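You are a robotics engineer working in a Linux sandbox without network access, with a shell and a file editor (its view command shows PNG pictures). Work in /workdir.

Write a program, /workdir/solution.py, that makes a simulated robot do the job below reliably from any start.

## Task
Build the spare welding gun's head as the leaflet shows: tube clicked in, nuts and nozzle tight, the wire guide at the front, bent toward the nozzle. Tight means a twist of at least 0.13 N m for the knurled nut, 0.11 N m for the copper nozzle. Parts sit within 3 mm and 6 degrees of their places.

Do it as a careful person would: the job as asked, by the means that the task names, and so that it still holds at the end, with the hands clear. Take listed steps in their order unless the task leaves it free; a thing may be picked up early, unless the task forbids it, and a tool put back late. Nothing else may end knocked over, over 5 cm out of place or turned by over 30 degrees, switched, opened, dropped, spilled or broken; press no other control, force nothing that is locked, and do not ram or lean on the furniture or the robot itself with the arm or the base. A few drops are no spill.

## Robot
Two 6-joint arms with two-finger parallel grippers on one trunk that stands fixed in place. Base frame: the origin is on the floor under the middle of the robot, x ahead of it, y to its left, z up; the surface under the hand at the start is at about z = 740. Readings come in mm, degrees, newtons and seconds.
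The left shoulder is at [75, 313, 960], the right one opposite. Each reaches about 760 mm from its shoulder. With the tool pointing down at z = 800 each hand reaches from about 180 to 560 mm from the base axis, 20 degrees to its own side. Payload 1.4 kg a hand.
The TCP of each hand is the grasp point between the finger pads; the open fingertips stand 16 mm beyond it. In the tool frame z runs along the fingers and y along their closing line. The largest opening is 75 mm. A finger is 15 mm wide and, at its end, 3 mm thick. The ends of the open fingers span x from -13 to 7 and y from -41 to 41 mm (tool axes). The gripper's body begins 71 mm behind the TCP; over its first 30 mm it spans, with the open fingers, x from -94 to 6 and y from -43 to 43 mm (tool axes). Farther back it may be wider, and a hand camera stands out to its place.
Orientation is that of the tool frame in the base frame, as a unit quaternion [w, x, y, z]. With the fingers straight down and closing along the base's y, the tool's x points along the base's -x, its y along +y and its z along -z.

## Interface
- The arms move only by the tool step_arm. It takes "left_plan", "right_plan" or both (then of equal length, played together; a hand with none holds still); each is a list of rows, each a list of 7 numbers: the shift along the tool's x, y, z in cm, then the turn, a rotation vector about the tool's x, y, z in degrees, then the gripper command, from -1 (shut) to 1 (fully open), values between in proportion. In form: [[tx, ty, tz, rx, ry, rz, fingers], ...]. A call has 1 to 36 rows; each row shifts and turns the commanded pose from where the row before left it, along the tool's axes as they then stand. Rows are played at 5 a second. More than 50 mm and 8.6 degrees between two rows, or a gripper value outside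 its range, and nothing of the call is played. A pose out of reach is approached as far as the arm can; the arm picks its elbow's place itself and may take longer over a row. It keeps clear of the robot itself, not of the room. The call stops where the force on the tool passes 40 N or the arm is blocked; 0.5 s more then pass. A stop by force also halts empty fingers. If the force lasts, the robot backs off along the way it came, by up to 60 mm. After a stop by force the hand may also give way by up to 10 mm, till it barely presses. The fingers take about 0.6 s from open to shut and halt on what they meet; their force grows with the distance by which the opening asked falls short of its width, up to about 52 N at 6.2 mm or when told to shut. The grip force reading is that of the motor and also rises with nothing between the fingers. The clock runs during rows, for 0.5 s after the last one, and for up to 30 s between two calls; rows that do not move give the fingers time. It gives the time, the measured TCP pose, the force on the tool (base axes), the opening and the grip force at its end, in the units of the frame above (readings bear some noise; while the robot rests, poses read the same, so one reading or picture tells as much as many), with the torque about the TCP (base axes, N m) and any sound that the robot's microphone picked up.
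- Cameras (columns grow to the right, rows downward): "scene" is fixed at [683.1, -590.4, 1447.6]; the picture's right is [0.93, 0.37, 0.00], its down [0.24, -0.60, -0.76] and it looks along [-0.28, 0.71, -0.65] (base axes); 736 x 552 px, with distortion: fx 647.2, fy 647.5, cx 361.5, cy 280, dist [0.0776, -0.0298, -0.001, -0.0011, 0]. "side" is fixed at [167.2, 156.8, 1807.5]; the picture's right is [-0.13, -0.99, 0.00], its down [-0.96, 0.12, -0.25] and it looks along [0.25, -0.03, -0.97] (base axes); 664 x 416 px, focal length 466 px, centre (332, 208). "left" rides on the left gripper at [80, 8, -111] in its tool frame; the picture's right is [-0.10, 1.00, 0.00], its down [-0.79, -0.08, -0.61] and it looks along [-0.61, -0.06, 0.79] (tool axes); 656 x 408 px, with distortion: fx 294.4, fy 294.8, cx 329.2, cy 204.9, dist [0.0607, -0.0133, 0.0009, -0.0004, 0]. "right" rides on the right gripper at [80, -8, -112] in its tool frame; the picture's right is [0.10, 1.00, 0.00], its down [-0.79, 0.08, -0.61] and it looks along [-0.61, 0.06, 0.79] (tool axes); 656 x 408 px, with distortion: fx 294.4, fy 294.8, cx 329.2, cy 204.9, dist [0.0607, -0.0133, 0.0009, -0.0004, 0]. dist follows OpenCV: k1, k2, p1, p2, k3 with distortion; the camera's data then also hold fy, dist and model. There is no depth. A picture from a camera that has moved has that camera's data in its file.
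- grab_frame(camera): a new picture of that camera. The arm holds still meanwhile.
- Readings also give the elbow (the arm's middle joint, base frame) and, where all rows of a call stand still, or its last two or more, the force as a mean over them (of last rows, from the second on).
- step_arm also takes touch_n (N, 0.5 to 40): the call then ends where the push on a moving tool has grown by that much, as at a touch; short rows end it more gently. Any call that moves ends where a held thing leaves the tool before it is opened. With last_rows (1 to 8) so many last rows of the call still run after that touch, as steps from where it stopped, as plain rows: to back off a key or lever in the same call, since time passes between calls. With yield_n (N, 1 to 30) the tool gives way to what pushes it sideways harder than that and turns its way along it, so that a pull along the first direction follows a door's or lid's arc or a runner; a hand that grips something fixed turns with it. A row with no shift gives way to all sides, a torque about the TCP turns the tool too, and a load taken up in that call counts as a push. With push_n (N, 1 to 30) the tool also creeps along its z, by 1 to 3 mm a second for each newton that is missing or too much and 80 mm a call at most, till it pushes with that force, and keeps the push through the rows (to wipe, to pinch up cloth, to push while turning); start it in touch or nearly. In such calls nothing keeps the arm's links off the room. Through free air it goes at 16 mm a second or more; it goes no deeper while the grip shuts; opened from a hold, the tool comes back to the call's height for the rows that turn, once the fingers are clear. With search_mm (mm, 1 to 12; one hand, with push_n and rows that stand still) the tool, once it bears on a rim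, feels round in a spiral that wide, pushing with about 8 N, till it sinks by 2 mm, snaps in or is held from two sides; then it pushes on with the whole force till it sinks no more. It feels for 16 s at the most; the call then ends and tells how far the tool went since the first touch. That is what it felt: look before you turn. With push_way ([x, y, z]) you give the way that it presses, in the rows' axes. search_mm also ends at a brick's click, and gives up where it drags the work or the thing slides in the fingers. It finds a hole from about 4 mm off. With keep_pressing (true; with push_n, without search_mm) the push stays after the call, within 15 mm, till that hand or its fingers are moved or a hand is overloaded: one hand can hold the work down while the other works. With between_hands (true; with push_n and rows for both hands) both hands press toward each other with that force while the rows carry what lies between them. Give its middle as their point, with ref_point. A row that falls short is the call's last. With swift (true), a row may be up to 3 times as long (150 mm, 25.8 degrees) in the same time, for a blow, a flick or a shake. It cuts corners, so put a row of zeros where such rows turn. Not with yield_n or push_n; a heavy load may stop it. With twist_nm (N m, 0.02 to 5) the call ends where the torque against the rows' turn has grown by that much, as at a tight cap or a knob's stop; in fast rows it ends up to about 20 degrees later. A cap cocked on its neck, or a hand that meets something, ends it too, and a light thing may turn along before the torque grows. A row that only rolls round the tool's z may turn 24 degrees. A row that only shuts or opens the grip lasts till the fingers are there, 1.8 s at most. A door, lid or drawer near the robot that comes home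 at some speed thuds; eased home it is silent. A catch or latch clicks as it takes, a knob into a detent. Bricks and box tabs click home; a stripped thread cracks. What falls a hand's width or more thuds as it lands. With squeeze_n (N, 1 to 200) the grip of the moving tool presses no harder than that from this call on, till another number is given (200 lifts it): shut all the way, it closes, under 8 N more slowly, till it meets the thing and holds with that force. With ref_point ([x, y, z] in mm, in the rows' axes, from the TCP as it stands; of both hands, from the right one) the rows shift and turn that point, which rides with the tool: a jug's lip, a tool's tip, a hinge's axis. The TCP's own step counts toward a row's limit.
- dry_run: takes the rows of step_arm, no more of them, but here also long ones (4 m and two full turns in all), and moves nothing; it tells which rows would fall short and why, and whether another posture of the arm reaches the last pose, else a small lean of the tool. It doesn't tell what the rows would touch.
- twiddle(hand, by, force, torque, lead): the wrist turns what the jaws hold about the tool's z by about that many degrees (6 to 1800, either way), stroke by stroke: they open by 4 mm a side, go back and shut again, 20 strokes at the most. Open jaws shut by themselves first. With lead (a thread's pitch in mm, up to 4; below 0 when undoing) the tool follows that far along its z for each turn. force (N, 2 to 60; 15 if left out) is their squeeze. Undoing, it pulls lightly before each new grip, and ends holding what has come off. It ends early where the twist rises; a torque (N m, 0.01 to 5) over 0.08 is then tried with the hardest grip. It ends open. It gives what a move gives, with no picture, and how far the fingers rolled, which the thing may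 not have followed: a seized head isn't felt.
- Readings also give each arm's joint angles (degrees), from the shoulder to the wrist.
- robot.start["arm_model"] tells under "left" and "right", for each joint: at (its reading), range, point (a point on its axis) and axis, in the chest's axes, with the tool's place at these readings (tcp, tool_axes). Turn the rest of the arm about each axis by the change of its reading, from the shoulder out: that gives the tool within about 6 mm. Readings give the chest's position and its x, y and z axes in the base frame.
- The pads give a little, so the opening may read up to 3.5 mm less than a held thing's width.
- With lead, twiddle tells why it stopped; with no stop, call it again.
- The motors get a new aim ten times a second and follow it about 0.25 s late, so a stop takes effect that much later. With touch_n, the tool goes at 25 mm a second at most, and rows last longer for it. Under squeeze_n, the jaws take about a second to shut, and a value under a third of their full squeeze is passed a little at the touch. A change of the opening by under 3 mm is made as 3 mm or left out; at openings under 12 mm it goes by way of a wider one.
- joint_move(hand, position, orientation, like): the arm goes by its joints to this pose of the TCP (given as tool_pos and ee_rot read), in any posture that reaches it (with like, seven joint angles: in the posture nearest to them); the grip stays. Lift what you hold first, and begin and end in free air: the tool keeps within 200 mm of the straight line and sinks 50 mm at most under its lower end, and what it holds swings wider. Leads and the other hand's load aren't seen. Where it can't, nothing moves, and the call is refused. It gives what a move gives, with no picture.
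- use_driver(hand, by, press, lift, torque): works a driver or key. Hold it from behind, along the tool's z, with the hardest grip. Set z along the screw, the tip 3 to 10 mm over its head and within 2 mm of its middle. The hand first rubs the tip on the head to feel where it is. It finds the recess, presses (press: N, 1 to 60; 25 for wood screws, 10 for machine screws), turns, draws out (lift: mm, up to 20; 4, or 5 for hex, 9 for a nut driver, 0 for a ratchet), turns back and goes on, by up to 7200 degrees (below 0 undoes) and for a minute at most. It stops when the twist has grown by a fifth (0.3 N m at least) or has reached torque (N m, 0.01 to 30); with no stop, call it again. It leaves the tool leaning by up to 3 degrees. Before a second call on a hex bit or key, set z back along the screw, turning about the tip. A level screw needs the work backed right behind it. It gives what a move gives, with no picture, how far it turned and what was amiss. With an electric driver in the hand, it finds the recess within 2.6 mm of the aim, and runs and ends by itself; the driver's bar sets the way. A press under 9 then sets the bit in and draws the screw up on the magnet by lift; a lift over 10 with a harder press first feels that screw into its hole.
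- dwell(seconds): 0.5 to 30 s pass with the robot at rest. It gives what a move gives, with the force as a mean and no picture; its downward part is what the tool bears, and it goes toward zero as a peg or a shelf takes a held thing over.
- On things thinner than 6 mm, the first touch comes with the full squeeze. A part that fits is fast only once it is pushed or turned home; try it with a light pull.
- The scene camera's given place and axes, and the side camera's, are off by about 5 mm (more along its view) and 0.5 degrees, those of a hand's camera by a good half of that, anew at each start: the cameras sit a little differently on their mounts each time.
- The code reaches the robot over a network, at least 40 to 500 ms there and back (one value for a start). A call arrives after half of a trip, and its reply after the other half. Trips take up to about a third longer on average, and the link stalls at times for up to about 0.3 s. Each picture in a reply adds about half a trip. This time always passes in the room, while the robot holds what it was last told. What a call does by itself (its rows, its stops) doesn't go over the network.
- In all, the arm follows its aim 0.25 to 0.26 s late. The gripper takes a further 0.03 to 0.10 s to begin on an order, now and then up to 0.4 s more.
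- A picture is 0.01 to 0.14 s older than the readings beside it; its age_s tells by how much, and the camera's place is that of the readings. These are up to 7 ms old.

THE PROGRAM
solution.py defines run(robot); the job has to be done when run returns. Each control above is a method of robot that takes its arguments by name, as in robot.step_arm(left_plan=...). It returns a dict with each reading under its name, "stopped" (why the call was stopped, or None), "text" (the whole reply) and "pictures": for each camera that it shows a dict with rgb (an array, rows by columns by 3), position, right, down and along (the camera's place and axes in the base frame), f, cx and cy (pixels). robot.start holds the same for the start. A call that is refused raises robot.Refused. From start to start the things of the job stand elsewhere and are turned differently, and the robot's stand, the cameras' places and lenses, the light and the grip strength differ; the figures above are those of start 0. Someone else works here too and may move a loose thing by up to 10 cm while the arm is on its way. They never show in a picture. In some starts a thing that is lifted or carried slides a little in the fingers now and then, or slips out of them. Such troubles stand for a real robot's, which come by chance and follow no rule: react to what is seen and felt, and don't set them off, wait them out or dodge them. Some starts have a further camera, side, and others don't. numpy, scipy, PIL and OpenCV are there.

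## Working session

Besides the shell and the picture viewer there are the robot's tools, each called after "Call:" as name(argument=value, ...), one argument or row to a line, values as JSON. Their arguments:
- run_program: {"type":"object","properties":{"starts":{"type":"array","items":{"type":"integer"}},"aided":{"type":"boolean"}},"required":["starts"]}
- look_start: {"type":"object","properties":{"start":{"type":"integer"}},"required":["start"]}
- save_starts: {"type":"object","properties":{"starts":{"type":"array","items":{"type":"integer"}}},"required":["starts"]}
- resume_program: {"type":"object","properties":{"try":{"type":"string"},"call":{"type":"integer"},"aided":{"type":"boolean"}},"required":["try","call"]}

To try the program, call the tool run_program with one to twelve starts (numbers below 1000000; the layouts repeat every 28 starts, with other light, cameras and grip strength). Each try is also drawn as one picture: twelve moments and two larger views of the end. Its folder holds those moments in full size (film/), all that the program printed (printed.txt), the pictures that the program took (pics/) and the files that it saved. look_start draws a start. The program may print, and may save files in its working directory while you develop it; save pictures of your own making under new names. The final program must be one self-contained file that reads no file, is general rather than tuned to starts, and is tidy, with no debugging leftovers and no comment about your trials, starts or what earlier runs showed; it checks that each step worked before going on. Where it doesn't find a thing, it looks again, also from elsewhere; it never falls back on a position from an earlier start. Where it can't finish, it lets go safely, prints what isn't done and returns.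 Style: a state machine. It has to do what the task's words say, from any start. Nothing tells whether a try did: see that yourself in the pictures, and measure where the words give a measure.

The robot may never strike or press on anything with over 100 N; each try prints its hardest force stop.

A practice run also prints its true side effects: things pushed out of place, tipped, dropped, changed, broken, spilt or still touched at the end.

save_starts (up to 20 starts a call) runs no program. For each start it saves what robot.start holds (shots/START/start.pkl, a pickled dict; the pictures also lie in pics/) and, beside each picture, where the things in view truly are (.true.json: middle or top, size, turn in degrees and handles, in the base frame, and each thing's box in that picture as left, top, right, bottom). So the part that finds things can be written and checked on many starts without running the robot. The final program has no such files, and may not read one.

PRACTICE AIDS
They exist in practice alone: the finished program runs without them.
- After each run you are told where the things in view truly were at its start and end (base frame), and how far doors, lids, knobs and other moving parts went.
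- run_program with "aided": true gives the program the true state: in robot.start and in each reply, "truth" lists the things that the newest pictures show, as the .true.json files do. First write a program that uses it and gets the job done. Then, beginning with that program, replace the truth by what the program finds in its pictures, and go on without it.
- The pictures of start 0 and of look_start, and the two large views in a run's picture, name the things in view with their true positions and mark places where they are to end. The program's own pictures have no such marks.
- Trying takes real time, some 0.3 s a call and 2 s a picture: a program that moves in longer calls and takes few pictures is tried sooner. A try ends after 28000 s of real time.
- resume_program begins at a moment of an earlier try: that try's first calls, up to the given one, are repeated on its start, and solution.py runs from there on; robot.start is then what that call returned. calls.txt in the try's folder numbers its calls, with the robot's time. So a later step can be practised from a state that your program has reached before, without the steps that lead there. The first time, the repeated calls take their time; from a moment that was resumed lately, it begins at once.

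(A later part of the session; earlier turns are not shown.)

```bash
cd /workdir; cat src/e_motion.py
```

```text
# ---------------------------------------------------------------------------------------------
# Moving the arms
# ---------------------------------------------------------------------------------------------

CAMERA_BODY, WRIST_BODY, FOREARM_BODY, PLATFORM = camera_shape(), wrist_shape(), forearm_shape(), platform_shape()
PARKED = np.array([-20.0, -12.0, 100.0, 65.0, 90.0, 0.0])
STANDOFF = 40.0
STIFFNESS = np.array([80, 80, 80, 10, 10, 10]) * 1000 * RAD ** 2
TRUNK = np.array([(x, y, z) for x, z in ((170, 830), (170, 873), (110, 873)) for y in range(-430, 431, 20)]
                 + [(*apply(arm_foot(hand) @ turn(2, a), 85 * EX)[:2], z)
                    for hand in HANDS for a in range(-108, 109, 12) for z in range(890, 1020, 18)])


class Trouble(Exception):
    """A step did not work."""


def backed_off(tool, upward, distance=STANDOFF):
    """The open hand comes and goes along its fingers or, where that is blocked, from above."""
    return shift(z=distance) @ tool if upward else tool @ shift(z=-distance)


class Arm(ArmModel):
    """The motors lag behind their command, so both the command and the readings are kept."""

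    def __init__(self, hand, room):
        super().__init__(hand, room.belief, room.base)
        self.room, self.load, self.grip = room, None, None
        self.opening = self.told_opening = self.hold_gap = FULL_GAP
        self.read()
        self.command = self.aim = self.q

    def reading(self, name):
        return np.array(self.room.readings[f"{self.hand}_{name}"])

    def read(self):
        T = shift(*self.reading("tool_pos"))
        T[:3, :3] = Rotation.from_quat(np.roll(self.reading("ee_rot"), -1)).as_matrix()
        self.follow(joints_for(self.hand, inverse(arm_foot(self.hand)) @ T), float(self.reading("finger_gap")))

    def bodies(self, q, gap):
        poses = self.poses(q)
        bodies = self.gripper(poses[-1], gap) + [(CAMERA_BODY, poses[-1]), (WRIST_BODY, poses[3]), (FOREARM_BODY, poses[2])]
        return bodies + ([(self.load.shape, poses[-1] @ self.load.node.pose)] if self.load else [])

    def height(self, q, gap):
        return np.min([shape.height(poses) for shape, poses in self.bodies(q, gap)], 0)

    def clearance(self, q, gap, points, most):
        """For each row of joint angles, how far the arm and its load stay from the points."""
        return np.min([shape.clearance(poses, points, most) for shape, poses in self.bodies(q, gap)], 0)

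    def step(self, rows, command=None, **options):
        """Plays rows of shifts (mm) and turns, which end at command; gives the reason of a stop, if any."""
        grip, self.told_opening = 2 * self.opening / FULL_GAP - 1, self.opening
        plan = [[*map(float, np.array(row) * [0.1, 0.1, 0.1, 1, 1, 1]), float(grip)] for row in rows]
        reply = self.room.call("step_arm", **{f"{self.hand}_plan": plan}, **options)
        stopped = reply["stopped"] or ("out of reach" if "out of reach" in reply["text"] else None)
        if stopped or command is not None:
            self.command = self.aim = self.q if stopped else command
        if self.load and self.gap < self.hold_gap - min(5, self.hold_gap / 2):
            part = self.load
            self.unload()
            part.known = False
            raise Trouble(f"the {part.name} slipped out of the fingers")
        return stopped

    def take_on(self, part, grasp):
        """From now on the part rides with the tool, whose pose in the part's frame is grasp."""
        part.holder, self.load, self.hold_gap = self, part, self.gap
        part.node.pose = self.grip = inverse(grasp)

    def unload(self):
        part = self.load
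        self.belief.reset(part.node, part.pose, variances(2, 2, 2, 2, 2, 2))
        part.holder = self.load = None

    def still(self, rows=1, **options):
        return self.step(np.zeros((rows, 6)), **options)

    def shut(self, squeeze):
        self.opening = 0.0
        self.still(2, squeeze_n=squeeze)

    def play(self, path, pace=44.0, spin=7.8, **options):
        """Takes the command through these joint angles, by at most pace (mm) and spin (degrees) a row.
        A new opening of the jaws is made first."""
        knots = np.vstack([self.command, np.clip(path, *JOINT_RANGE.T)])
        dense = np.vstack([np.linspace(a, b, 12, endpoint=False) for a, b in zip(knots, knots[1:])] + [knots[-1:]])
        poses = links(self.hand, dense)[-1]
        moves = inverse(poses[:-1]) @ poses[1:]
        effort = np.maximum(norm(moves[:, :3, 3]) / pace, Rotation.from_matrix(moves[:, :3, :3]).magnitude() / RAD / spin)
        done = np.r_[0, np.cumsum(effort + 1e-9)]
        rates = np.ones(math.ceil(done[-1]))
        if len(rates) > 2:
            rates = np.r_[0.5, rates[1:], 0.7, 0.3]
        if self.opening != self.told_opening:
            rates = np.r_[0, rates]
        marks = np.r_[0, np.cumsum(rates)] / rates.sum() * done[-1]
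        stations = np.stack([np.interp(marks, done, column) for column in dense.T], 1)
        poses = links(self.hand, stations)[-1]
        rows = [untwist(move).round(6) for move in inverse(poses[:-1]) @ poses[1:]]
        for first in range(0, len(rows), 36):
            stopped = self.step(rows[first:first + 36], stations[min(first + 36, len(rows))], **options)
            if stopped:
                return stopped
        return None

    def line(self, start, goal):
        count = 2 + int(norm(goal[:3, 3] - start[:3, 3]) / 12)
        return self.joints(np.array([blend(start, goal, s) for s in np.linspace(0, 1, count)]))

    def glide(self, *goals, pace=15.0, gain=1.0, **options):
        """Moves straight through poses. The command keeps its lead over the last aim, and makes up for
        a share (gain) of what the tool has fallen short of that aim."""
        start = self.aim + gain * (self.q - self.aim)
        stations = (self.poses(start)[-1],) + goals
        path = np.vstack([self.line(a, b)[1:] for a, b in zip(stations, goals)])
        stopped = self.play(path + self.command - start, pace, **options)
        if not stopped:
            self.aim = path[-1]
        return stopped

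    def settle(self, goal, across, along, tries=5):
        """Corrects the command until the tool is within across (level) and along (upright) mm of a pose."""
        for attempt in range(tries + 1):
            miss = self.tool[:3, 3] - goal[:3, 3]
            tilt = norm(untwist(inverse(goal) @ self.tool)[3:])
            if norm(miss[:2]) < across and abs(miss[2]) < along and tilt < 1.0:
                return True
            if attempt < tries and self.glide(goal, gain=0.8):
                break
        return False

    def advance(self, goal, upward, slack, look):
        """Closes in on a pose in steps, since the joints lag evenly as long as they keep their way. Before the fingers
        pass the part, look() gives the pose anew, and the sideways error is brought under slack (mm)."""
        def station(distance):
            return backed_off(goal, upward, distance) @ shift(y=aside)

        def step_to(distance, gain=0.8):
            if self.glide(station(distance), pace=8, gain=gain):
                raise Trouble(f"the {self.hand} hand was stopped")
            return norm((self.tool - station(distance))[:3, 3]) < 6.5

        for aside in (0, 1.2, -1.2):
            step_to(30, 0 if aside else 0.8)
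            step_to(19)
            for _ in range(4):
                goal = look()
                if abs(untwist(inverse(station(19)) @ self.tool)[1]) < slack:
                    break
                step_to(19, 0.7)
            step_to(9)
            if step_to(4) and step_to(0):
                self.settle(goal, 2.5, 1.5, 2)
                return
        raise Trouble(f"something is in the way of the {self.hand} hand")

    def draw_out(self):
        """Slides a load that lies under or against something over the table, until it is free to be lifted."""
        start, points = self.tool, self.room.obstacles()

        def gap(q):
            skin = apply(self.poses(q)[-1] @ self.grip, self.load.shape.skin[0]).reshape(-1, 3)
            return min(shape.clearance(pose[None], skin, 2)[0] for shape, pose in self.room.screens(self.load))

        least = min(gap(self.q[None]), self.clearance(self.q[None], self.gap, points, 2)[0]) - 1.5
        for length, way in itertools.product(range(0, 100, 15), turn(2, np.arange(0, 360, 20))[:, :3, 0]):
            out = shift(*length * way + 2 * EZ) @ start
            if gap(self.line(out, shift(z=48) @ out)) > 1:
                q = self.line(start, out)
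                if length == 0:
                    return
                if joint_room(q).min() > 2 and min(gap(q), self.clearance(q, self.gap, points, 2).min()) > least:
                    self.glide(out, pace=6)
                    return

    def bear(self, point, force):
        """Adds to the force (N) with which a point of the load bears on something. The command leads
        by as much as the soft joints yield, so the hand keeps its place and its lean."""
        spots, aim = apply(self.poses(self.q + 0.01 * np.eye(7, 6))[-1], apply(inverse(self.tool), point)), self.aim
        lead = (spots[:6] - spots[6]) @ force / 0.01 / STIFFNESS
        stopped = self.play([self.command + lead], 14, 3)
        if not stopped:
            self.aim = aim
        return stopped

    def press(self, point, forces):
        """Bears down with each force in turn, until the load clicks, and eases off again."""
        rest, aim, clicks = self.command, self.aim, self.room.clicks
        for more in np.diff(forces, prepend=0):
            if self.bear(point, -more * EZ) or self.room.clicks > clicks:
                break
        self.play([rest], 25, 5)
        self.aim = aim
        return self.room.clicks > clicks

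    def resync(self):
        """Sets the command to where the tool is, if the robot lets it."""
        T = arm_foot(self.hand) @ links(self.hand, self.q)[-1]
        with contextlib.suppress(Trouble):
            self.room.call("joint_move", hand=self.hand, position=T[:3, 3].tolist(),
                           orientation=np.roll(Rotation.from_matrix(T[:3, :3]).as_quat(), 1).tolist(),
                           like=np.insert(self.q, 2, 0).tolist())
            self.command = self.aim = self.q

    def ways_up(self, q):
        """Ways to gain height, each with a cost: at the shoulder, perhaps after rising straight."""
        risen = self.joints(shift(z=45) @ self.poses(q)[-1])
        return [(lift + cost, [*knots, np.clip(knots[-1] + np.array([0, -1, 0, 0.8, 0, 0]) * lift, *JOINT_RANGE.T)])
                for cost, knots in [(0, [q])] + [(20, [q, risen])] * int(joint_room(risen) > 1) for lift in (0, 6, 13, 22, 33)]

    def route(self, goal):
        """The lowest way to these joint angles that stays clear of everything."""
        points = self.room.obstacles()
        gap = self.gap if self.load else max(self.gap, self.opening)
        ways = [(a + b, up + down[::-1]) for a, up in self.ways_up(self.q) for b, down in self.ways_up(goal)]
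        best = (-np.inf, None)
        for _, knots in sorted(ways, key=lambda way: way[0]):
            path = np.vstack([np.linspace(a, b, 2 + int(np.abs(b - a).max() / 2)) for a, b in zip(knots, knots[1:])])
            tips = self.poses(path)[-1][:, :3, 3]
            gaps = np.minimum(self.clearance(path, gap, points, 30), self.height(path, gap))
            wanted = np.minimum(gaps[0] + 0.2 * norm(tips - tips[0]), gaps[-1] + 0.2 * norm(tips - tips[-1])) - 2
            spare = np.mean([(gaps - np.minimum(wanted, enough)).min() for enough in (8, 25)])
            best = max(best, (spare, knots[1:]), key=lambda b: b[0])
            if (gaps >= np.minimum(wanted, 25)).all():
                return knots[1:]
        if best[0] < -9:
            raise Trouble(f"no clear way for the {self.hand} arm")
        return best[1]

    def travel(self, goal):
        """Only one arm is over the table at a time."""
        if goal is not PARKED:
            self.room.arms[1 - HANDS.index(self.hand)].park()
        self.play(self.route(goal))
        if norm((self.tool - self.poses(goal)[-1])[:3, 3]) > 30:
            self.resync()
            raise Trouble(f"the {self.hand} arm did not get to its goal")

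    def park(self):
        if np.abs(self.q - PARKED).max() > 5:
            self.travel(PARKED)


class Room:
    """The robot, its latest readings, and everything that is known about the things."""

    def __init__(self, robot):
        self.robot, self.readings = robot, dict(robot.start)
        self.belief = Belief()
        self.base = self.belief.add(shift(z=-TABLE_HEIGHT), variances(0.1, 0.1, 3, 0.1, 0.1, 0.1))
        self.arms = [Arm(hand, self) for hand in HANDS]
        self.things, self.clicks = [], 0

    def add(self, thing):
        thing.node = self.belief.add(np.eye(4), np.zeros((6, 6)))
        self.things.append(thing)
        return thing

    def call(self, name, **arguments):
        try:
            reply = getattr(self.robot, name)(**arguments)
        except self.robot.Refused as refusal:
            raise Trouble(f"{name} was refused: {refusal}") from refusal
        self.readings.update(reply)
        heard = reply["text"].partition("heard:")[2]
        self.clicks += "snap" in heard or "click" in heard
        for arm in self.arms:
            arm.read()
        return reply

    def obstacles(self, without=None):
        bodies = [t for t in self.things if t.known and t.holder is None and t is not without]
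        points = [apply(t.pose, np.vstack([t.shape.skin[0], t.shape.corners])) for t in bodies]
        return np.vstack([apply(self.base.pose, TRUNK)] + points)

    def screens(self, without):
        return [(t.shape, t.pose) for t in self.things if t.known and t is not without] + [(PLATFORM, self.base.pose)]

    def hidden(self, point, eyes, without=None):
        """From which eyes a point is hidden by something that isn't close to it."""
        ends = [(shape, apply(inverse(pose), eyes), apply(inverse(pose), point)) for shape, pose in self.screens(without)]
        return np.any([shape.hides(eyes, point, 8, 0) for shape, eyes, point in ends if shape.distance(point[None]) > 30], 0)

    def view(self, arm):
        reply = self.call("grab_frame", camera=arm.hand)
        return View(reply["pictures"][arm.hand], arm, self)
```

```bash
cd /workdir; cat src/f_parts.py
```

```text
# ---------------------------------------------------------------------------------------------
# The parts, the ways to hold them, and the choice of hand and grasp
# ---------------------------------------------------------------------------------------------

UPRIGHT, ON_SIDE, UPSIDE_DOWN = np.eye(4), turn(0, 90), turn(0, 180)
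MOVE_COST, SPARE = 9.0, 20.0
TILTS, DEPTHS = [*range(-170, 30, 10), *range(24, 60, 4), *range(60, 181, 10)], (0, 4, 7, 10, 12, 14, 16)
SQUARE, SWINGING = [(0, 18), (0, 9)], [(0, 11)]
SKEWED = SQUARE + [(skew, 14 + 0.6 * abs(skew)) for skew in (-60, -48, -36, -24, -12, 12, 24, 36, 48, 60)]


class Grasps:
    """Ways to hold a part. Each has a frame on the part, the tool's pose in that frame, a width and a cost.
    The spare ones are good for carrying, but not for fitting."""

    def __init__(self, ways):
        self.holds, self.hands, self.widths, self.costs = (np.array(column) for column in zip(*ways))
        self.spare = self.costs >= SPARE

    def avoid(self, k):
        """Makes a grasp that has failed dearer, and those like it."""
        alike = self.hands[:, :3, 2] @ self.hands[k, :3, 2] > math.cos(13 * RAD)
        self.costs += (self.widths == self.widths[k]) * (3 + 3 * alike)


def carrying_grasps(holds, rests):
    """A hold is a point of the part, the azimuths to come from, the width there and a cost.
    Shallow grasps are raised so far that the fingers clear the table on which the part rests."""
    grasps = Grasps([(shift(*point), tool_axes(azimuth, tilt) @ shift(x=2, z=-depth), width, cost + 0.25 * depth)
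                     for point, azimuths, width, cost in holds for azimuth in azimuths for tilt in TILTS for depth in DEPTHS])
    shallow = norm(grasps.hands[:, :3, 3]) > 13
    for rest in rests:
        tools = rest @ grasps.holds @ grasps.hands
        lifts = 2.2 - FINGERS[1].height(tools)
        lifts *= (lifts > 0) & (lifts < 5) & shallow & (np.abs(tools[:, 2, 1]) < 0.01)
        grasps.hands, grasps.costs = shift(*np.outer(rest[2, :3], lifts)) @ grasps.hands, grasps.costs + 0.25 * lifts
    return grasps


def turning_grasps(height, width):
    """The fingers reach down to a height on a round part, with their lowest edge across its axis."""
    tilts = np.arange(-20, 91, 5)
    hands = tool_axes(0, tilts) @ shift(-FINGER_FRONT * np.minimum(tilts / 45, 1), 0, np.maximum(tilts - 45, 0) / 6 - FINGER_TIP)
    return Grasps([(shift(z=height), shift(z=-FINGERS[1].height(hand)) @ hand, width, 0) for hand in hands])


class Part(Thing):
    """The part goes to place, on its host, by sinking from rise mm above it; it looks the same when
    turned by period. Its first three rests are steady enough to plan with."""

    def __init__(self, name, kind, shape, rests, period, holds, host, place, rise):
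        super().__init__(name, shape, [(shift(z=-shape.height(pose)) @ pose, p) for pose, p in rests])
        self.kind, self.host, self.place, self.rise = kind, host, place, rise
        self.turns = turn(2, np.arange(0, 360, period))
        self.grasps = carrying_grasps(holds, [rest @ spin for rest, _ in self.rests[:4] for spin in self.turns])
        self.fast = self.loose_fit = kind in ("plate", "arm", "wire")

    @property
    def goal(self):
        """Its place, given where its host truly sits."""
        return self.place if self.host is None else self.host.pose @ inverse(self.host.place) @ self.place

    @property
    def likely_rests(self):
        """Its first rest and the one it was last seen in; the nozzle is as likely to lie as to stand."""
        return [rest for k, rest in enumerate(self.rests)
                if k == 0 or self.kind == "nozzle" or rest[0][2, :3] @ self.pose[2, :3] > 0.9]

    @property
    def middle(self):
        return apply(self.pose, self.shape.skin[0].mean(0))

    @property
    def over_head(self):
        return norm((self.pose - self.goal)[:2, 3]) < 40 and self.pose[2, 3] > SEAT - 10

    def raised(self, pose):
        """Whether the part, at a pose, is borne by something else than the table."""
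        return self.shape.height(pose) > 4


def parts_in_order():
    """The leaflet's steps."""
    parts, level = [], SEAT
    for name, colour, height in (("collimator lens", "green", 12), ("focus lens", "blue", 12), ("seal frame", "dark", 9),
                                 ("cover glass", "red", 12), ("front plate", "grey", 12)):
        boss = name == "front plate"
        parts.append(Part(name, "plate", plate_shape(colour, height, boss),
                          [(UPRIGHT, 180), (ON_SIDE, 360 if boss else 180)] + [(UPSIDE_DOWN, 180)] * boss, 180,
                          [((x, y, height / 2), (azimuth,), width, cost) for x, y, azimuth, width, cost in
                           ((0, 0, 0, 40, 0), (-22, 0, 0, 40, 6), (0, 0, 90, 72, 9), (0, -11, 90, 72, 12))],
                          None, shift(z=level), STUD_TOP - level))
        level += height
    front, socket = parts[-1], level - 6
    nuts = [Part("knurled nut", "nut", nut_shape(), [(UPRIGHT, 1), (ON_SIDE, 360), (UPSIDE_DOWN, 1)], 15,
                 [((0, 0, 15), (0,), 20, 0), ((0, 0, 19), (0,), 20, 1), ((0, 0, 4), (0,), 12, 8)],
                 None, shift(x=x, z=level), STUD_TOP - level)
            for x in (-STUD_X, STUD_X)]
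    tube = Part("scale tube", "tube", tube_shape(), [(ON_SIDE, 360), (UPRIGHT, 1)], 15,
                [((0, 0, 50), (0,), 15, 0), ((0, 0, 28), (0,), 15, SPARE)], front, shift(z=socket), 18)
    walls = [(apply(turn(2, side), (12, -2 * way, 9)), (side + 90 * way,), 3.5, 8) for side in (0, 90, 180) for way in (-1, 1)]
    guide = Part("guide arm", "arm", guide_arm_shape(),
                 [(UPRIGHT, 360)] + [(turn(1, 90 * side) @ turn(2, 8.9 * side), 360) for side in (-1, 1)], 360,
                 [((0, -30, 6), (90, 270), 17.7, 0), ((0, 0, 6), (90, 270), 27.5, 1), ((0, -15.7, 6), (0, 180), 58.9, 2)] + walls,
                 front, shift(z=level), 65)
    nozzle = Part("copper nozzle", "nozzle", nozzle_shape(), [(UPRIGHT, 1), (turn(0, 108), 360)], 15,
                  [((0, 0, 7), (0,), 22, 0)], tube, shift(z=socket + 63), 8)
    wire = Part("wire guide", "wire", wire_guide_shape(),
                [(pose, 360) for pose in (turn(1, 90), turn(1, -90), *turn(0, (90, -78.7, -20, 0)))], 360,
                [((0, 0, z), (0, 90, 180, 270), width, cost) for z, width, cost in ((32, 13, 0), (8, 8, SPARE), (58, 5.6, SPARE))],
                guide, shift(y=SOCKET_Y, z=socket), 18)
    return parts + nuts + [tube, guide, nozzle, wire]


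class Reach:
    """What each grasp of a part costs one arm at one pose. There is a row for each turn of the part that looks
    the same and each style of the jaws: their skew, to which a long part turns as they shut, and their extra opening.
    The slow test for room around the hand is made on demand."""

    def __init__(self, arm, part, grasps, pose, rise, styles, fitting=False):
        self.arm, self.part, self.pose, self.rise, self.widths = arm, part, pose, rise, grasps.widths
        self.turns = np.repeat(part.turns, len(styles), 0)
        skews, extras = np.tile(styles, (len(part.turns), 1)).T[..., None]
        holds = pose @ self.turns[:, None] @ grasps.holds
        pivots = shift(*np.moveaxis(holds[..., :3, 3], -1, 0))
        self.tools = pivots @ turn(2, skews) @ inverse(pivots) @ holds @ grasps.hands
        self.openings = np.minimum(grasps.widths + extras, FULL_GAP)
        skews = np.broadcast_to(np.abs(skews), self.openings.shape)
        tilts = 180 - lean(self.tools)
        self.own = skews / 6 + 1.5 * (extras < 10) + (tilts / 32) ** 2 + fitting * 14 * ramp(tilts, 32, 52)
        self.costs, self.upward = np.full(tilts.shape, np.inf), np.zeros(tilts.shape, bool)
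        self.tested = False
        able = (FINGERS[1].height(self.tools) > 0) & (CAMERA_BODY.height(self.tools) > 0) & (tilts < 105)
        able &= ((skews == 0) | (grasps.widths < 50)) & ~(grasps.spare & fitting)
        self.costs[able] = self.own[able] + self._cost(joint_room(arm.joints(self.tools[able], 1)), 12)

    @staticmethod
    def _cost(free, clear):
        """Grazing something is a last resort."""
        cost = 6 / np.maximum(clear, 0.8) + (clear < 0.8) * (35 - 10 * clear) + 50 / np.maximum(free, 3)
        return np.where((clear > -1.5) & (free > 3), cost, np.inf)

    def test(self):
        arm, able = self.arm, np.isfinite(self.costs)
        others = arm.room.obstacles(self.part)
        with_part = np.vstack([others, apply(self.pose, self.part.shape.skin[0])])

        def cost_at(moved, points, gaps=self.openings):
            q, gaps = arm.joints(moved(self.tools[able]), 1), np.broadcast_to(gaps, able.shape)[able]
            return self._cost(joint_room(q), np.minimum(arm.clearance(q, gaps, points, 12), 2 * arm.height(q, gaps) - 1.5))

        self.costs[able] = cost_at(lambda T: T, with_part)
        able = np.isfinite(self.costs)
        outs = np.array([np.maximum(*(cost_at(lambda T: backed_off(T, upward, d), with_part) for d in (18, STANDOFF))) + upward
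                         for upward in (False, True)])
        holding = [cost_at(lambda T: shift(z=z) @ T, others, self.widths) for z in (0, self.rise + 10)]
        eyes = apply(backed_off(self.tools[able], False), arm.mount.pose[:3, 3])
        blind = arm.room.hidden(apply(self.pose, self.part.shape.corners).mean(0), eyes, self.part)
        self.costs[able] = self.own[able] + 10 * blind + np.max([self.costs[able], outs.min(0), *holding], 0)
        self.upward[able] = outs.argmin(0)
        self.tested = True


class Move:
    """One arm takes a part by one grasp, and either leaves it at a stop or, with none, fits it."""

    def __init__(self, start, end, k, fitting):
        self.arm, self.part, grasps = start.arm, start.part, start.part.grasps
        first, second = start.costs[:, k].argmin(), end.costs[:, k].argmin()
        self.approach, self.opening = inverse(start.pose) @ start.tools[first, k], start.openings[first, k]
        self.grasp, self.width = start.turns[first] @ grasps.holds[k] @ grasps.hands[k], grasps.widths[k]
        self.index, self.lift, self.release = k, start.rise + 10, end.openings[second, k]
        self.in_upward, self.out_upward = start.upward[first, k], end.upward[second, k]
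        self.spin = end.turns[second] @ inverse(start.turns[first])
        self.stop = None if fitting else end.pose
        self.to_table = not self.part.raised(end.pose)

    @property
    def goal(self):
        return (self.part.goal if self.stop is None else self.stop) @ self.spin


def cheapest_way(part, places):
    """Places hold a Reach for each arm; gives the cost and the moves from the first place to the last."""
    costs = np.array([[reach.costs.min(0) for reach in place] for place in places]).reshape(len(places), -1)
    own = np.tile(part.grasps.costs, len(HANDS)) + MOVE_COST
    togo, ways = np.r_[np.full(len(places) - 1, np.inf), 0], [[] for _ in places]
    for _ in range(3):
        ends = (costs + togo[:, None]).argmin(0)
        totals = costs + own + (costs + togo[:, None]).min(0)
        ways = [[(i, ends[k], *divmod(k, len(part.grasps.costs)))] + ways[ends[k]] if totals[i, k] < togo[i] else ways[i]
                for i, k in enumerate(totals.argmin(1))]
        togo = np.minimum(togo, totals.min(1))
    return togo[0], [(places[i][arm], places[j][arm], grasp) for i, j, arm, grasp in ways[0]]


def next_move(room, part, stops):
    """The first move of the best way to a part's place; a way by the table is sought if the direct one is poor."""
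    def place(*where):
        return [Reach(arm, part, part.grasps, *where) for arm in room.arms]

    long = part.kind in (("plate", "arm") if abs(part.pose[2, 2]) > 0.9 else ("tube", "wire"))
    places = [place(part.pose, 22 * part.raised(part.pose), SKEWED if long else SQUARE), place(part.goal, part.rise, SQUARE, True)]
    for poses in ([], stops):
        places[1:1] = [place(pose, 10 + 12 * part.raised(pose), SQUARE[:1], part.raised(pose)) for pose in poses]
        while True:
            cost, way = cheapest_way(part, places)
            untested = {reach for move in way for reach in move[:2] if not reach.tested}
            if not untested:
                break
            for reach in untested:
                reach.test()
        if cost < 2 * MOVE_COST + 12:
            break
    if not way:
        raise Trouble(f"neither hand can take the {part.name}")
    return Move(*way[0], len(way) == 1)


def table_stops(room, part, ground, rests):
    """Poses in which a part may be set down: on free spots amid the points known to be table."""
    grid = np.mgrid[-400:400:15, -300:300:15].reshape(2, -1).T
    sides = ConvexHull(ground).equations
    grid = grid[(grid @ sides[:, :2].T + sides[:, 2]).max(1) < 0]
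    gaps = cKDTree(room.obstacles(part)[:, :2]).query(grid)[0]
    spots = {tuple(grid[(norm(grid - apply(room.base.pose, (370, y, 0))[:2]) + 5 * np.maximum(75 - gaps, 0)).argmin()])
             for y in (-170, 0, 170)}
    return [shift(*spot) @ turn(2, yaw) @ rest for spot in spots for rest, period in rests
            for yaw in np.arange(0, period, 20)]


def resting_place(room, arm, ground):
    """Where a held part can best be left on the table, however it lies in the hand."""
    part = arm.load
    poses = (np.array(table_stops(room, part, ground, part.rests))[:, None] @ part.turns).reshape(-1, 4, 4)
    sunk = np.maximum(1.5 - arm.height(arm.joints(poses @ inverse(part.node.pose), 1), arm.gap), 1.5) - 1.5
    poses = shift(z=sunk) @ poses
    q = arm.joints(poses @ inverse(part.node.pose), 1)
    free = np.minimum(joint_room(q), 2 * arm.clearance(q, arm.gap + 18, room.obstacles(), 10))
    return poses[(3 * sunk + 60 / np.maximum(free, 0.1)).argmin()]


def best_push(room, part, seed):
    """How shut fingers can push a part away from other things and toward the robot: the arm and the tool's
    first and last pose. Chance has a say, so that a push that was of no use isn't made again and again."""
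    others, skin = room.obstacles(part), apply(part.pose, part.shape.skin[0])
    middle, easy, rng = part.middle * [1, 1, 0], apply(room.base.pose, (330, 0, TABLE_HEIGHT)), np.random.default_rng(seed)
    asides, tilts = (a.ravel() for a in np.meshgrid((0, -30, 30), (15, 30, 0, 45, 55)))
    lengths, top, pushes = np.arange(0, 81, 10), skin[:, 2].max(), []
    for way in turn(2, np.arange(0, 360, 20))[:, :3, 0]:
        gaps = part.shape.clearance(shift(*np.outer(way, lengths)) @ part.pose, others, 40)
        topples = np.ptp(skin @ way) < top
        costs = 0.2 * norm(middle + np.outer(lengths, way) - easy) - gaps - 0.1 * lengths - 30 * topples + rng.uniform(0, 10)
        pushes += [(costs[k], lengths[k], way) for k in (3, 5, 8) if gaps[:k + 1].min() > min(gaps[0] - 2, 6)]
    for _, length, way in sorted(pushes, key=lambda push: push[0]):
        path = middle + np.outer(np.linspace(-20, length, 6) - ((middle - skin) @ way).max(), way)
        path = np.vstack([path[0] + STANDOFF * EZ, path])
        for arm in sorted(room.arms, key=lambda arm: norm(arm.home - middle)):
            hands = tool_axes(azimuth_of(middle - arm.home) + asides, tilts) @ shift(z=-FINGER_TIP)
            hands = shift(z=max(top - 12, 3) - FINGERS[1].height(hands)) @ hands
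            for tools in shift(*path.T) @ hands[:, None]:
                q = arm.joints(tools, 1)
                if joint_room(q).min() > 4 and min(arm.clearance(q, 0, others, 5).min(), arm.clearance(q[:2], 0, skin, 5).min()) > 3:
                    return arm, tools[1], tools[-1]
    raise Trouble(f"neither hand can push the {part.name}")
```

```bash
cd /workdir; cat src/g_looking.py
```

```text
# ---------------------------------------------------------------------------------------------
# Looking for things
# ---------------------------------------------------------------------------------------------

SURVEY_SPOTS = ((470, 60), (420, 350), (640, 230), (330, 80))
SEARCH_SPOTS = [np.array([x, y, 0.0]) for x in (-400, -220, -40, 140, 320, 470) for y in (-190, -20, 150)]
SEARCH_ANGLES = ((25, 0), (60, -20), (50, 25))
WALL_SIDE = -470.0
SLOTS = {"tube": TUBE_IN_BLOCK, "wire": WIRE_IN_BLOCK}


def viewpoint(room, arm, target, distance, slant, swing=0.0):
    """Joint angles from which the camera sees a point ahead of the fingers, about as far and as slanted as asked."""
    far, tilt, aside = (a.ravel() for a in np.meshgrid(distance * np.array([0.85, 1, 1.15, 1.35, 1.6, 2]),
                                                       slant + np.arange(-20, 41, 10), swing + np.arange(-30, 31, 15)))
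    axes = tool_axes(azimuth_of(target - arm.home) + aside, tilt - 19)
    tools = shift(*target) @ axes @ turn(1, -19) @ shift(z=-far) @ turn(1, 19) @ shift(*-arm.mount.pose[:3, 3])
    q = arm.joints(tools, 1)
    costs = np.abs(np.log(far / distance)) / 0.15 + np.abs(tilt - slant) / 10 + np.abs(aside - swing) / 15
    costs += 100 * (joint_room(q) < 4) + 100 * (tools[:, 2, 3] < 60) + 100 * (tools[:, 0, 3] < WALL_SIDE)
    costs += 100 * (arm.clearance(q, FULL_GAP, room.obstacles(), 40) < 30)
    costs += 10 * room.hidden(np.array(target), apply(tools, arm.mount.pose[:3, 3]))
    if costs.min() >= 100:
        raise Trouble("no such viewpoint is in reach")
    return q[costs.argmin()]


class Lookout:
    """Finds the things and keeps their estimates fresh. Ground holds points known to be table."""

    def __init__(self, room):
        self.room = room
        self.gun = room.add(Thing("gun", gun_shape(), [(UPRIGHT, 360)]))
        self.leaflet = room.add(Thing("leaflet", leaflet_shape(), [(UPRIGHT, 360)]))
        self.block = room.add(Thing("block", block_shape(), [(UPRIGHT, 180)]))
        self.stand = room.add(Thing("stand", stand_shape(), [(UPRIGHT, 360)]))
        self.parts = [room.add(part) for part in parts_in_order()]
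        self.gun.fitted = True
        self.ground = [(-60, -50), (-60, 50), (200, -50), (200, 50)]
        self.misses = 0

    def look_from(self, arm, *aim):
        """A picture from a viewpoint, or None if the arm can't get there."""
        arm.opening = FULL_GAP
        try:
            arm.travel(viewpoint(self.room, arm, *aim))
        except Trouble:
            return None
        view = self.room.view(arm)
        view.measure_jaws()
        return view

    def table_spot(self, arm, x, y):
        return apply(self.room.base.pose, (x, SIDE[arm.hand] * y, TABLE_HEIGHT))

    def nearest_arm(self, point):
        return min(self.room.arms, key=lambda arm: norm(arm.home - point))

    def find_gun(self, arm):
        room = self.room
        for k, spot in enumerate(SURVEY_SPOTS * 2):
            target = (0, 0, 40) if self.gun.known else self.table_spot(arm, *spot)
            view = self.look_from(arm, target, 450, 40, (0, 15, -15)[k % 3])
            found = view and view.find(self.gun, self.gun.rests, 0.35)
            if not found:
                continue
            if not self.gun.known:
                base = inverse(found[0]) @ room.base.pose
                about_gun = adjoint(inverse(base))
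                room.belief.reset(room.base, base, about_gun @ variances(50, 50, 3, 0.1, 0.1, 12) @ about_gun.T)
            if view.measure(self.gun, found[1]):
                self.gun.known = True
                return view
        raise Trouble("the gun was not found")

    def put(self, thing, pose, slide, spin):
        self.room.belief.reset(thing.node, pose, on_table(pose, slide, spin))
        thing.known = True

    def locate(self, view, thing, rests, radius=np.inf):
        """Searches a picture for a thing on the table, within a radius of its estimate, and moves that there."""
        found = view.find(thing, rests)
        if not found or norm((found[0] - thing.pose)[:3, 3]) > radius:
            return False
        self.put(thing, found[0], 30, 12)
        thing.known = view.measure(thing, found[1])
        self.ground.append(thing.pose[:2, 3].copy())
        return thing.known

    def measure_head(self, view):
        """Measures the gun and the parts on it; if few of them are where they should be, the arm is doubted."""
        showing = {thing: view.showing(thing) for thing in [self.gun] + self.parts if thing.fitted and thing.known}
        head = [thing for thing in sorted(showing, key=showing.get, reverse=True) if showing[thing] >= 25]
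        missed = [thing for thing in head if not view.measure(thing)]
        if sum(map(showing.get, missed)) > 40 + 0.4 * sum(map(showing.get, head)):
            view.arm.doubt()
            for thing in missed:
                view.measure(thing, least=0.68)

    def refresh(self, view):
        """Measures all that a picture should show, and finds again what has been moved; gives the parts seen."""
        self.measure_head(view)
        if self.block.known and view.showing(self.block) > 40:
            view.measure(self.block, least=0.7, jolt=on_table(self.block.pose, 2, 2))
        seen = []
        for part in self.parts:
            showing = view.showing(part) if part.known and not part.holder and not part.fitted else 0
            if showing >= 25 and view.measure(part, jolt=on_table(part.pose, 4, 6)):
                seen.append(part)
            elif showing > 40 and not part.raised(part.pose):
                self.locate(view, part, part.likely_rests, 150)
        return seen

    def search(self, view):
        """Looks in a picture for what is not known yet, lying as it would at first."""
        if not self.leaflet.known:
            pose = view.find_sheet(self.leaflet, LEAFLET_WIDTH)
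            if pose is not None:
                self.put(self.leaflet, pose, 0, 0)
        if not self.block.known and self.locate(view, self.stand, self.stand.rests) and view.showing(self.stand) > 120:
            self.put(self.block, self.stand.pose, 4, 3)
            for part in self.parts:
                if part.kind in SLOTS:
                    self.put(part, self.stand.pose @ shift(*SLOTS[part.kind]), 4, 5)
        self.stand.known = False
        for part in self.parts:
            if not part.known and part.kind not in SLOTS:
                self.locate(view, part, part.likely_rests)

    def survey(self, arm):
        """Sees the gun from several sides, which calibrates the arm, and the table on the arm's side."""
        self.search(self.find_gun(arm))
        aims = [((0, 0, 60), *aim) for aim in ((300, 55, -35), (260, 75, 0), (300, 55, 35))]
        for aim in aims + [(self.table_spot(arm, *spot), 400, 30) for spot in SURVEY_SPOTS[1:3]]:
            view = self.look_from(arm, *aim)
            if view:
                self.refresh(view)
                self.search(view)

    def seek(self, part):
        """Looks for a part around the place where it was last, then all over the table.
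        Where it is hidden from close by, two sightings that agree will do."""
        last, sightings = part.pose[:3, 3] * [1, 1, 0], []
        aims = [(self.nearest_arm(last), last, 300, 30, swing) for swing in (0, 35, -35)]
        aims += [(self.nearest_arm(spot), spot, 330, *SEARCH_ANGLES[self.misses % len(SEARCH_ANGLES)])
                 for spot in sorted(SEARCH_SPOTS, key=lambda spot: norm(spot - last))]
        rests = part.rests + [(shift(z=TUBE_IN_BLOCK[2]), part.rests[-1][1])] * (part.kind in SLOTS)
        part.known = False
        for aim in aims:
            view = self.look_from(*aim)
            if view:
                self.refresh(view)
                self.search(view)
                if part.known or self.locate(view, part, rests):
                    pose = part.pose
                    if self.confirm(part, rests):
                        return
                    if any(norm((pose - other)[:3, 3]) < 5 for other in sightings):
                        self.put(part, pose, 3, 4)
                        return
                    sightings.append(pose)
        self.misses += 1
        raise Trouble(f"the {part.name} was not found")

    def confirm(self, part, rests):
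        """Finds a part anew from close by, until a look from another side agrees; it may lie on top of something."""
        for k, swing in enumerate((-25, 25, 0, -40)):
            view = self.look_from(self.nearest_arm(part.middle), part.middle, 200, 45, swing)
            if view:
                self.measure_head(view)
                agrees = k and part.known and view.measure(part, least=0.68, jolt=on_table(part.pose, 8, 6, 8, 6))
                if agrees and part.shape.height(part.pose) > -6:
                    return True
                part.known = self.locate(view, part, rests)
        part.known = False
        return False

    def glance(self, arm, part):
        """Measures a part that lies just ahead of the open fingers; gives its pose."""
        view = self.room.view(arm)
        if arm.opening == FULL_GAP:
            view.measure_jaws()
        self.measure_head(view)
        view.measure(part, jolt=on_table(part.pose, 2, 3))
        return part.pose

    def sight(self, arm):
        """Measures the head as it is so far, and the part in the hand. All pictures of that part have the same
        errors, so each is weighed on its own against the grip, which is revised only after a slip."""
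        view, part, belief = self.room.view(arm), arm.load, self.room.belief
        if part.host:
            belief.loosen(part.host.node, variances(0.2, 0.2, 0, 0, 0, 0.6))
        self.measure_head(view)
        last = part.node.pose
        belief.reset(part.node, arm.grip, in_hand(part, 1.7, 0.8, 0.6, 0.7))
        if not view.measure(part, least=0.48, jolt=in_hand(part, 5, 8)):
            part.node.pose = last
        if norm(untwist(inverse(arm.grip) @ part.node.pose).reshape(2, 3)).max() > 2:
            arm.grip = part.node.pose

    def inspect(self, arm, part):
        """Looks from several sides for a part that was let go over the head; the wire guide's lean shows in profile.
        For each look that shows it, gives how far it is from its goal (mm, degrees)."""
        belief, doubt = self.room.belief, variances(0.8, 0.8, 1.4, 1, 1, 1)
        sideways = (90 - azimuth_of(part.goal[:3, 3] - arm.home)) % 180 - 90
        askew = (90, 180, 270) if part.kind == "wire" else ()
        for swing in np.array([0.8, 1, 0.6]) * sideways if part.kind == "wire" else (None, 0, 40, -40):
            belief.reset(part.node, part.goal, doubt)
            part.known = True
            view = self.room.view(arm) if swing is None else self.look_from(arm, part.goal[:3, 3], 200, 70, swing)
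            if view:
                self.measure_head(view)
                poses = [*shift(z=np.arange(0, part.rise + 1, 4.5)) @ part.goal, *part.goal @ turn(2, askew)]
                belief.reset(part.node, view.likeliest(part, poses), doubt)
                if view.measure(part, least=0.64, jolt=variances(1.5, 1.5, 1, 4, 4, 3)):
                    yield untwist(inverse(part.goal) @ part.pose)
```

```bash
cd /workdir; cat src/h_hands.py
```

```text
# ---------------------------------------------------------------------------------------------
# Fitting a held part, and turning a threaded one
# ---------------------------------------------------------------------------------------------

SPOTS = np.mgrid[-6:6.1:0.3, -6:6.1:0.3].reshape(2, -1).T
DIAGONALS = [np.array([x, y]) / math.sqrt(2) for y in (-1, 1) for x in (-1, 1)]
ROCKING = ((1.5, 0), (2.2, 1.5), (3, -1.5), (3.8, 1.5), (4.6, -1.5), (5.4, 1.5))
HOOKING = ((8, 10, 3), (5, 10, 9), (-7, 10, 9), (-8, 10, -12), (-12, 3, -4))
LEDGE, BOSS_HEIGHT, TUBE_SPIGOT = 139.0, 12.0, 8.0
INSIDE, ASTRAY = 3.4, 9.0
ON_THREAD, TIGHT = {"nut": 3.1, "nozzle": 2.0}, {"nut": 0.13, "nozzle": 0.11}
PUSHES, DRAW = (10, 16, 22, 28), 3.0
KNURLS = {"nut": (15.5, 20), "nozzle": (2, 22)}


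def leaning(height, corner, tilt, yaw=0.0, push=8.0):
    """A station in which the part leans, and is pushed, toward one of its corners."""
    return height, push * corner, (-tilt * corner[1], tilt * corner[0], yaw)


class Fitting:
    """Brings a held part into its place. Heights are counted from there."""

    def __init__(self, lookout, move):
        self.lookout, self.move, self.arm, self.part = lookout, move, move.arm, move.part

    def at(self, height, spot=(0, 0), tilt=(0, 0, 0)):
        """The tool's pose that puts the part there."""
        goal = self.move.goal
        middle = goal[:3, 3]
        return twist([*middle + (*spot, height), *tilt]) @ shift(*-middle) @ goal @ inverse(self.part.node.pose)

    @property
    def offset(self):
        return self.part.pose[:3, 3] - self.move.goal[:3, 3]

    def feasible(self):
        """Whether the hand, as the part now lies in it, can go all the way."""
        q = self.arm.joints(np.array([self.at(height) for height in (0, self.part.rise + 10)]))
        points = self.lookout.room.obstacles()
        gaps = [shape.clearance(poses, points, 5) for shape, poses in self.arm.bodies(q, self.arm.gap)[:-1]]
        return joint_room(q).min() > 1 and np.min(gaps) > -3

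    def hover(self, mouth, spot, sweep, gain):
        """Brings the part just above a mouth, by sight. It comes from the same side each time, which
        takes up the play of the joints. What it still misses by is kept as the trim of the next moves."""
        away = self.move.goal[:2, 3] - self.arm.home[:2]
        side = spot + sweep * np.array([-away[1], away[0]]) / norm(away)
        for _ in range(4):
            self.arm.glide(*(self.at(mouth + z, s) for z, s in ((10, spot), (10, side), (8, spot), (4, spot))), pace=6, gain=gain)
            self.lookout.sight(self.arm)
            off, gain = self.offset - (*spot, mouth + 4), 0.7
            self.trim = off * [0.4, 0.4, 1]
            if norm(off[:2]) < 0.9 and abs(off[2]) < 3:
                return
        if norm(off) > ASTRAY or off[2] < -5:
            raise Trouble(f"the {self.part.name} cannot be brought over its place")

    def slide(self, *stations, **options):
        """Moves through (height, spot, tilt) with no correction, so the part presses on what is in its way."""
        self.arm.glide(*(shift(*-self.trim) @ self.at(*station) for station in stations), gain=0, **options)

    def land(self, mouth, spot, depth):
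        """Sets the part down on a mouth; true if it goes in by depth."""
        self.slide((mouth - depth - 2.2, spot), pace=2)
        if -2 < mouth - depth - self.offset[2] < 0.2:
            self.slide((mouth - depth - 5.2, spot), pace=2)
        return mouth - self.offset[2] > depth

    def enter(self, mouth, depth=INSIDE, play=1.0):
        """Tries the likeliest spot that is left, allowing for the way in which the part drifts as it comes down.
        The camera errs most along its line of sight."""
        sight = SPOTS @ turn(2, azimuth_of((self.part.pose - self.arm.camera)[:2, 3]))[:2, :2]
        odds, drift = (1 + norm(sight / (1.6, 0.9)) ** 2) ** -2, np.zeros(2)
        for k in range(20):
            spot = SPOTS[odds.argmax()]
            self.hover(mouth, spot - drift, 7, 0.0 if k else 0.8)
            if self.land(mouth, spot - drift, depth):
                return
            drift += (self.offset[:2] - spot) / (k + 2)
            odds *= 1 - 0.9 * np.exp(-(norm(SPOTS - self.offset[:2]) / play) ** 2)
        raise Trouble(f"the {self.part.name} does not go on")

    def joint_rooms(self, stations):
        return joint_room(self.arm.joints(np.array([self.at(*station) for station in stations])))

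    def corners(self, height, tilt):
        """The corners toward which the part can lean, those that leave the joints most room first."""
        room = self.joint_rooms(leaning(height, corner, tilt) for corner in DIAGONALS)
        return [DIAGONALS[k] for k in np.argsort(-room) if room[k] >= min(2, room.max())]

    def hook_on(self, mouth):
        """The ring fits the boss too closely to be aimed at it. So it is set down askew, with one corner
        hanging beside the boss, and drawn back until that corner catches and the ring drops."""
        corners = self.corners(mouth, 10)
        for k, yaw in enumerate((0, 2, -2, 0, 4, -4, 6, -6)):
            self.slide(*(leaning(mouth + z, corners[k % len(corners)], tilt, yaw, push)
                         for z, tilt, push in HOOKING), pace=3, spin=2)
            if mouth - self.offset[2] > INSIDE:
                return
            self.hover(mouth + 6, np.zeros(2), 2, 0.0)
        raise Trouble(f"the {self.part.name} does not go onto the boss")

    def lower(self, floor, ledge=None):
        """Slides the part down to a height. It leans to pass the ledge where the studs get thicker;
        where it sticks it is rocked, toward each corner in turn."""
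        aim, straight, corners = self.offset[2], True, self.corners(self.offset[2], 5)
        if ledge is not None:
            aim = ledge - 8
            self.slide(*(leaning(height, corners[0], 3.5) for height in (self.offset[2], aim)), pace=3, spin=2)
        for k in range(18):
            height = self.offset[2]
            if norm(self.offset[:2]) > ASTRAY:
                raise Trouble(f"the {self.part.name} has gone beside its place")
            if height > max(aim + 6, floor + 8):
                self.slide(*(leaning(aim, corners[k % len(corners)], *way) for way in ROCKING), pace=5, spin=1.2)
                straight = False
            elif aim > floor - 7 or not straight:
                aim, straight = max(min(height, aim) - 12, floor - 7), True
                self.slide((aim,), pace=4)
            else:
                self.slide((floor - 1,), pace=4)
                return
        raise Trouble(f"the {self.part.name} sticks on its way down")

    def holds_fast(self):
        """A light pull, which lifts a loose part out."""
        self.slide((22,), pace=4)
        if self.offset[2] > 8:
            return False
        self.slide((0,), pace=4)
        return True

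    def click_in(self):
        for _ in range(3):
            self.enter(self.part.rise)
            self.lower(0)
            if self.arm.press(self.part.pose[:3, 3], PUSHES) or self.holds_fast():
                return
        raise Trouble(f"the {self.part.name} does not click in")

    def creep(self, start, stop, height, spot):
        """Takes the aim from one height toward another in small steps, until the part has passed a height."""
        way = np.sign(stop - start)
        for aim in np.arange(start, stop, 2.5 * way):
            self.slide((aim, spot), pace=3)
            if way * (self.offset[2] - height) > 0:
                return True
        return False

    def hang_in(self):
        """The wire guide tips the guide arm as far as the play of its ring allows. So it is lifted again, which
        lets the arm lie flat, and draws the arm forward until the ring bears on the boss, before it is let down."""
        self.enter(self.part.rise, depth=5.5)
        middle = ((self.part.place - self.move.goal)[0, 3], 0)
        self.slide((9, middle, (3, 0, 0)), (-2, middle, (3, 0, 0)), pace=3, spin=2)
        for _ in range(3):
            self.creep(2, 20, self.offset[2] + 3.5, middle)
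            socket, lifted = apply(self.part.pose, 10 * EZ), self.offset[2]
            self.arm.bear(socket, -DRAW * EY)
            seated = self.creep(lifted - 2, -12, 1.0, middle)
            astray = norm(self.offset[:2]) > ASTRAY
            self.arm.bear(socket, (0.7 if seated else 1) * DRAW * EY)
            if astray:
                raise Trouble(f"the {self.part.name} has gone beside its socket")
            if seated:
                return
        raise Trouble(f"the {self.part.name} sticks in its socket")

    def start_thread(self):
        """Presses a threaded part on and gives it as much of a first turn as the joints allow."""
        mouth, turns = self.part.rise, [((0, 0), (0, 0, yaw)) for yaw in range(-12, 1, 3)]
        depth = ON_THREAD[self.part.kind]
        self.enter(mouth, depth)
        turned = turns[np.minimum(self.joint_rooms((mouth, *turned) for turned in turns), 2).argmax()]
        self.slide((mouth - 24,), (mouth - 24, *turned), pace=4, spin=2)
        if norm(self.offset[:2]) > 5.5 or mouth - self.offset[2] < depth:
            raise Trouble(f"the {self.part.name} has missed its thread")
        self.slide((mouth, *turned), pace=4)

    def run(self):
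        part = self.part
        if part.kind == "plate":
            self.enter(part.rise)
            self.lower(0, LEDGE - part.place[2, 3])
        elif part.kind == "arm":
            self.enter(part.rise, TUBE_SPIGOT + INSIDE, 2.5)
            self.lower(BOSS_HEIGHT + 14)
            self.hook_on(BOSS_HEIGHT)
            self.lower(0)
        elif part.kind == "tube":
            self.click_in()
        elif part.kind == "wire":
            self.hang_in()
        else:
            self.start_thread()


class Screwing:
    """Turns a threaded part clockwise, in the longest strokes that one of the hands can make.
    The open hand swings back at a height that is clear, and dips to grip."""

    DIP = 3.5

    def __init__(self, room, part):
        self.part, grasps, choices = part, turning_grasps(*KNURLS[part.kind]), []
        for arm in room.arms:
            reach = Reach(arm, part, grasps, part.goal, 0, SWINGING)
            reach.test()
            worst = reach.costs
            for steps in range(1, 10):
                worst = np.maximum(worst, np.roll(reach.costs, -steps, 0))
                choices.append((worst.min() + 40 / steps, arm, reach, steps, *np.unravel_index(worst.argmin(), worst.shape)))
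        cost, self.arm, reach, steps, last, k = min(choices, key=lambda choice: choice[0])
        if not np.isfinite(cost):
            raise Trouble(f"neither hand can turn the {part.name}")
        self.grasp = shift(z=-self.DIP) @ part.turns[last] @ grasps.holds[k] @ grasps.hands[k]
        self.arc, self.width, self.opening = 15.0 * steps, grasps.widths[k], reach.openings[last, k]
        self.upward = reach.upward[(last + steps) % len(part.turns), k]
        self.angle = self.arc

    def at(self, angle, lift=0.0):
        return self.part.goal @ shift(z=lift) @ turn(2, angle) @ self.grasp

    def swing(self, angle, hop=0.0, **options):
        """Moves round the part's axis, higher by hop on the way."""
        angles = np.linspace(self.angle, angle, 2 + int(abs(angle - self.angle) / 10))[1:]
        stopped = self.arm.glide(*(self.at(a, hop * (a != angle)) for a in angles), gain=0, **options)
        self.angle = angle + heading(inverse(self.at(angle) @ inverse(self.grasp)) @ self.arm.tool @ inverse(self.grasp)) * bool(stopped)
        return stopped or ""

    def stroke(self, torque):
        """Takes a new grip and turns; gives the angle turned and whether the torque ended it."""
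        arm = self.arm
        arm.opening = self.opening
        if self.angle < self.arc:
            self.swing(self.arc, self.DIP)
        arm.settle(self.at(self.arc), 2.0, 1.5, 2)
        arm.shut(200)
        if abs(arm.gap - self.width + 1.5) > 3.5:
            raise Trouble(f"the {self.part.name} is not between the fingers")
        stopped = self.swing(0.0, -6.0, twist_nm=torque)
        if stopped and "torque" not in stopped:
            raise Trouble(f"the hand lost the {self.part.name} or was stopped while turning it")
        return self.arc - self.angle, bool(stopped)

    def run(self):
        """Spins the part down, tightens it, and proves that it then bears more than the twist asked."""
        for _ in range(int(4500 / self.arc)):
            if self.stroke(0.1)[1]:
                self.stroke(0.2)
                angle, stopped = self.stroke(TIGHT[self.part.kind] + 0.02)
                if stopped and angle < 30:
                    return
        raise Trouble(f"the {self.part.name} does not get tight")
```

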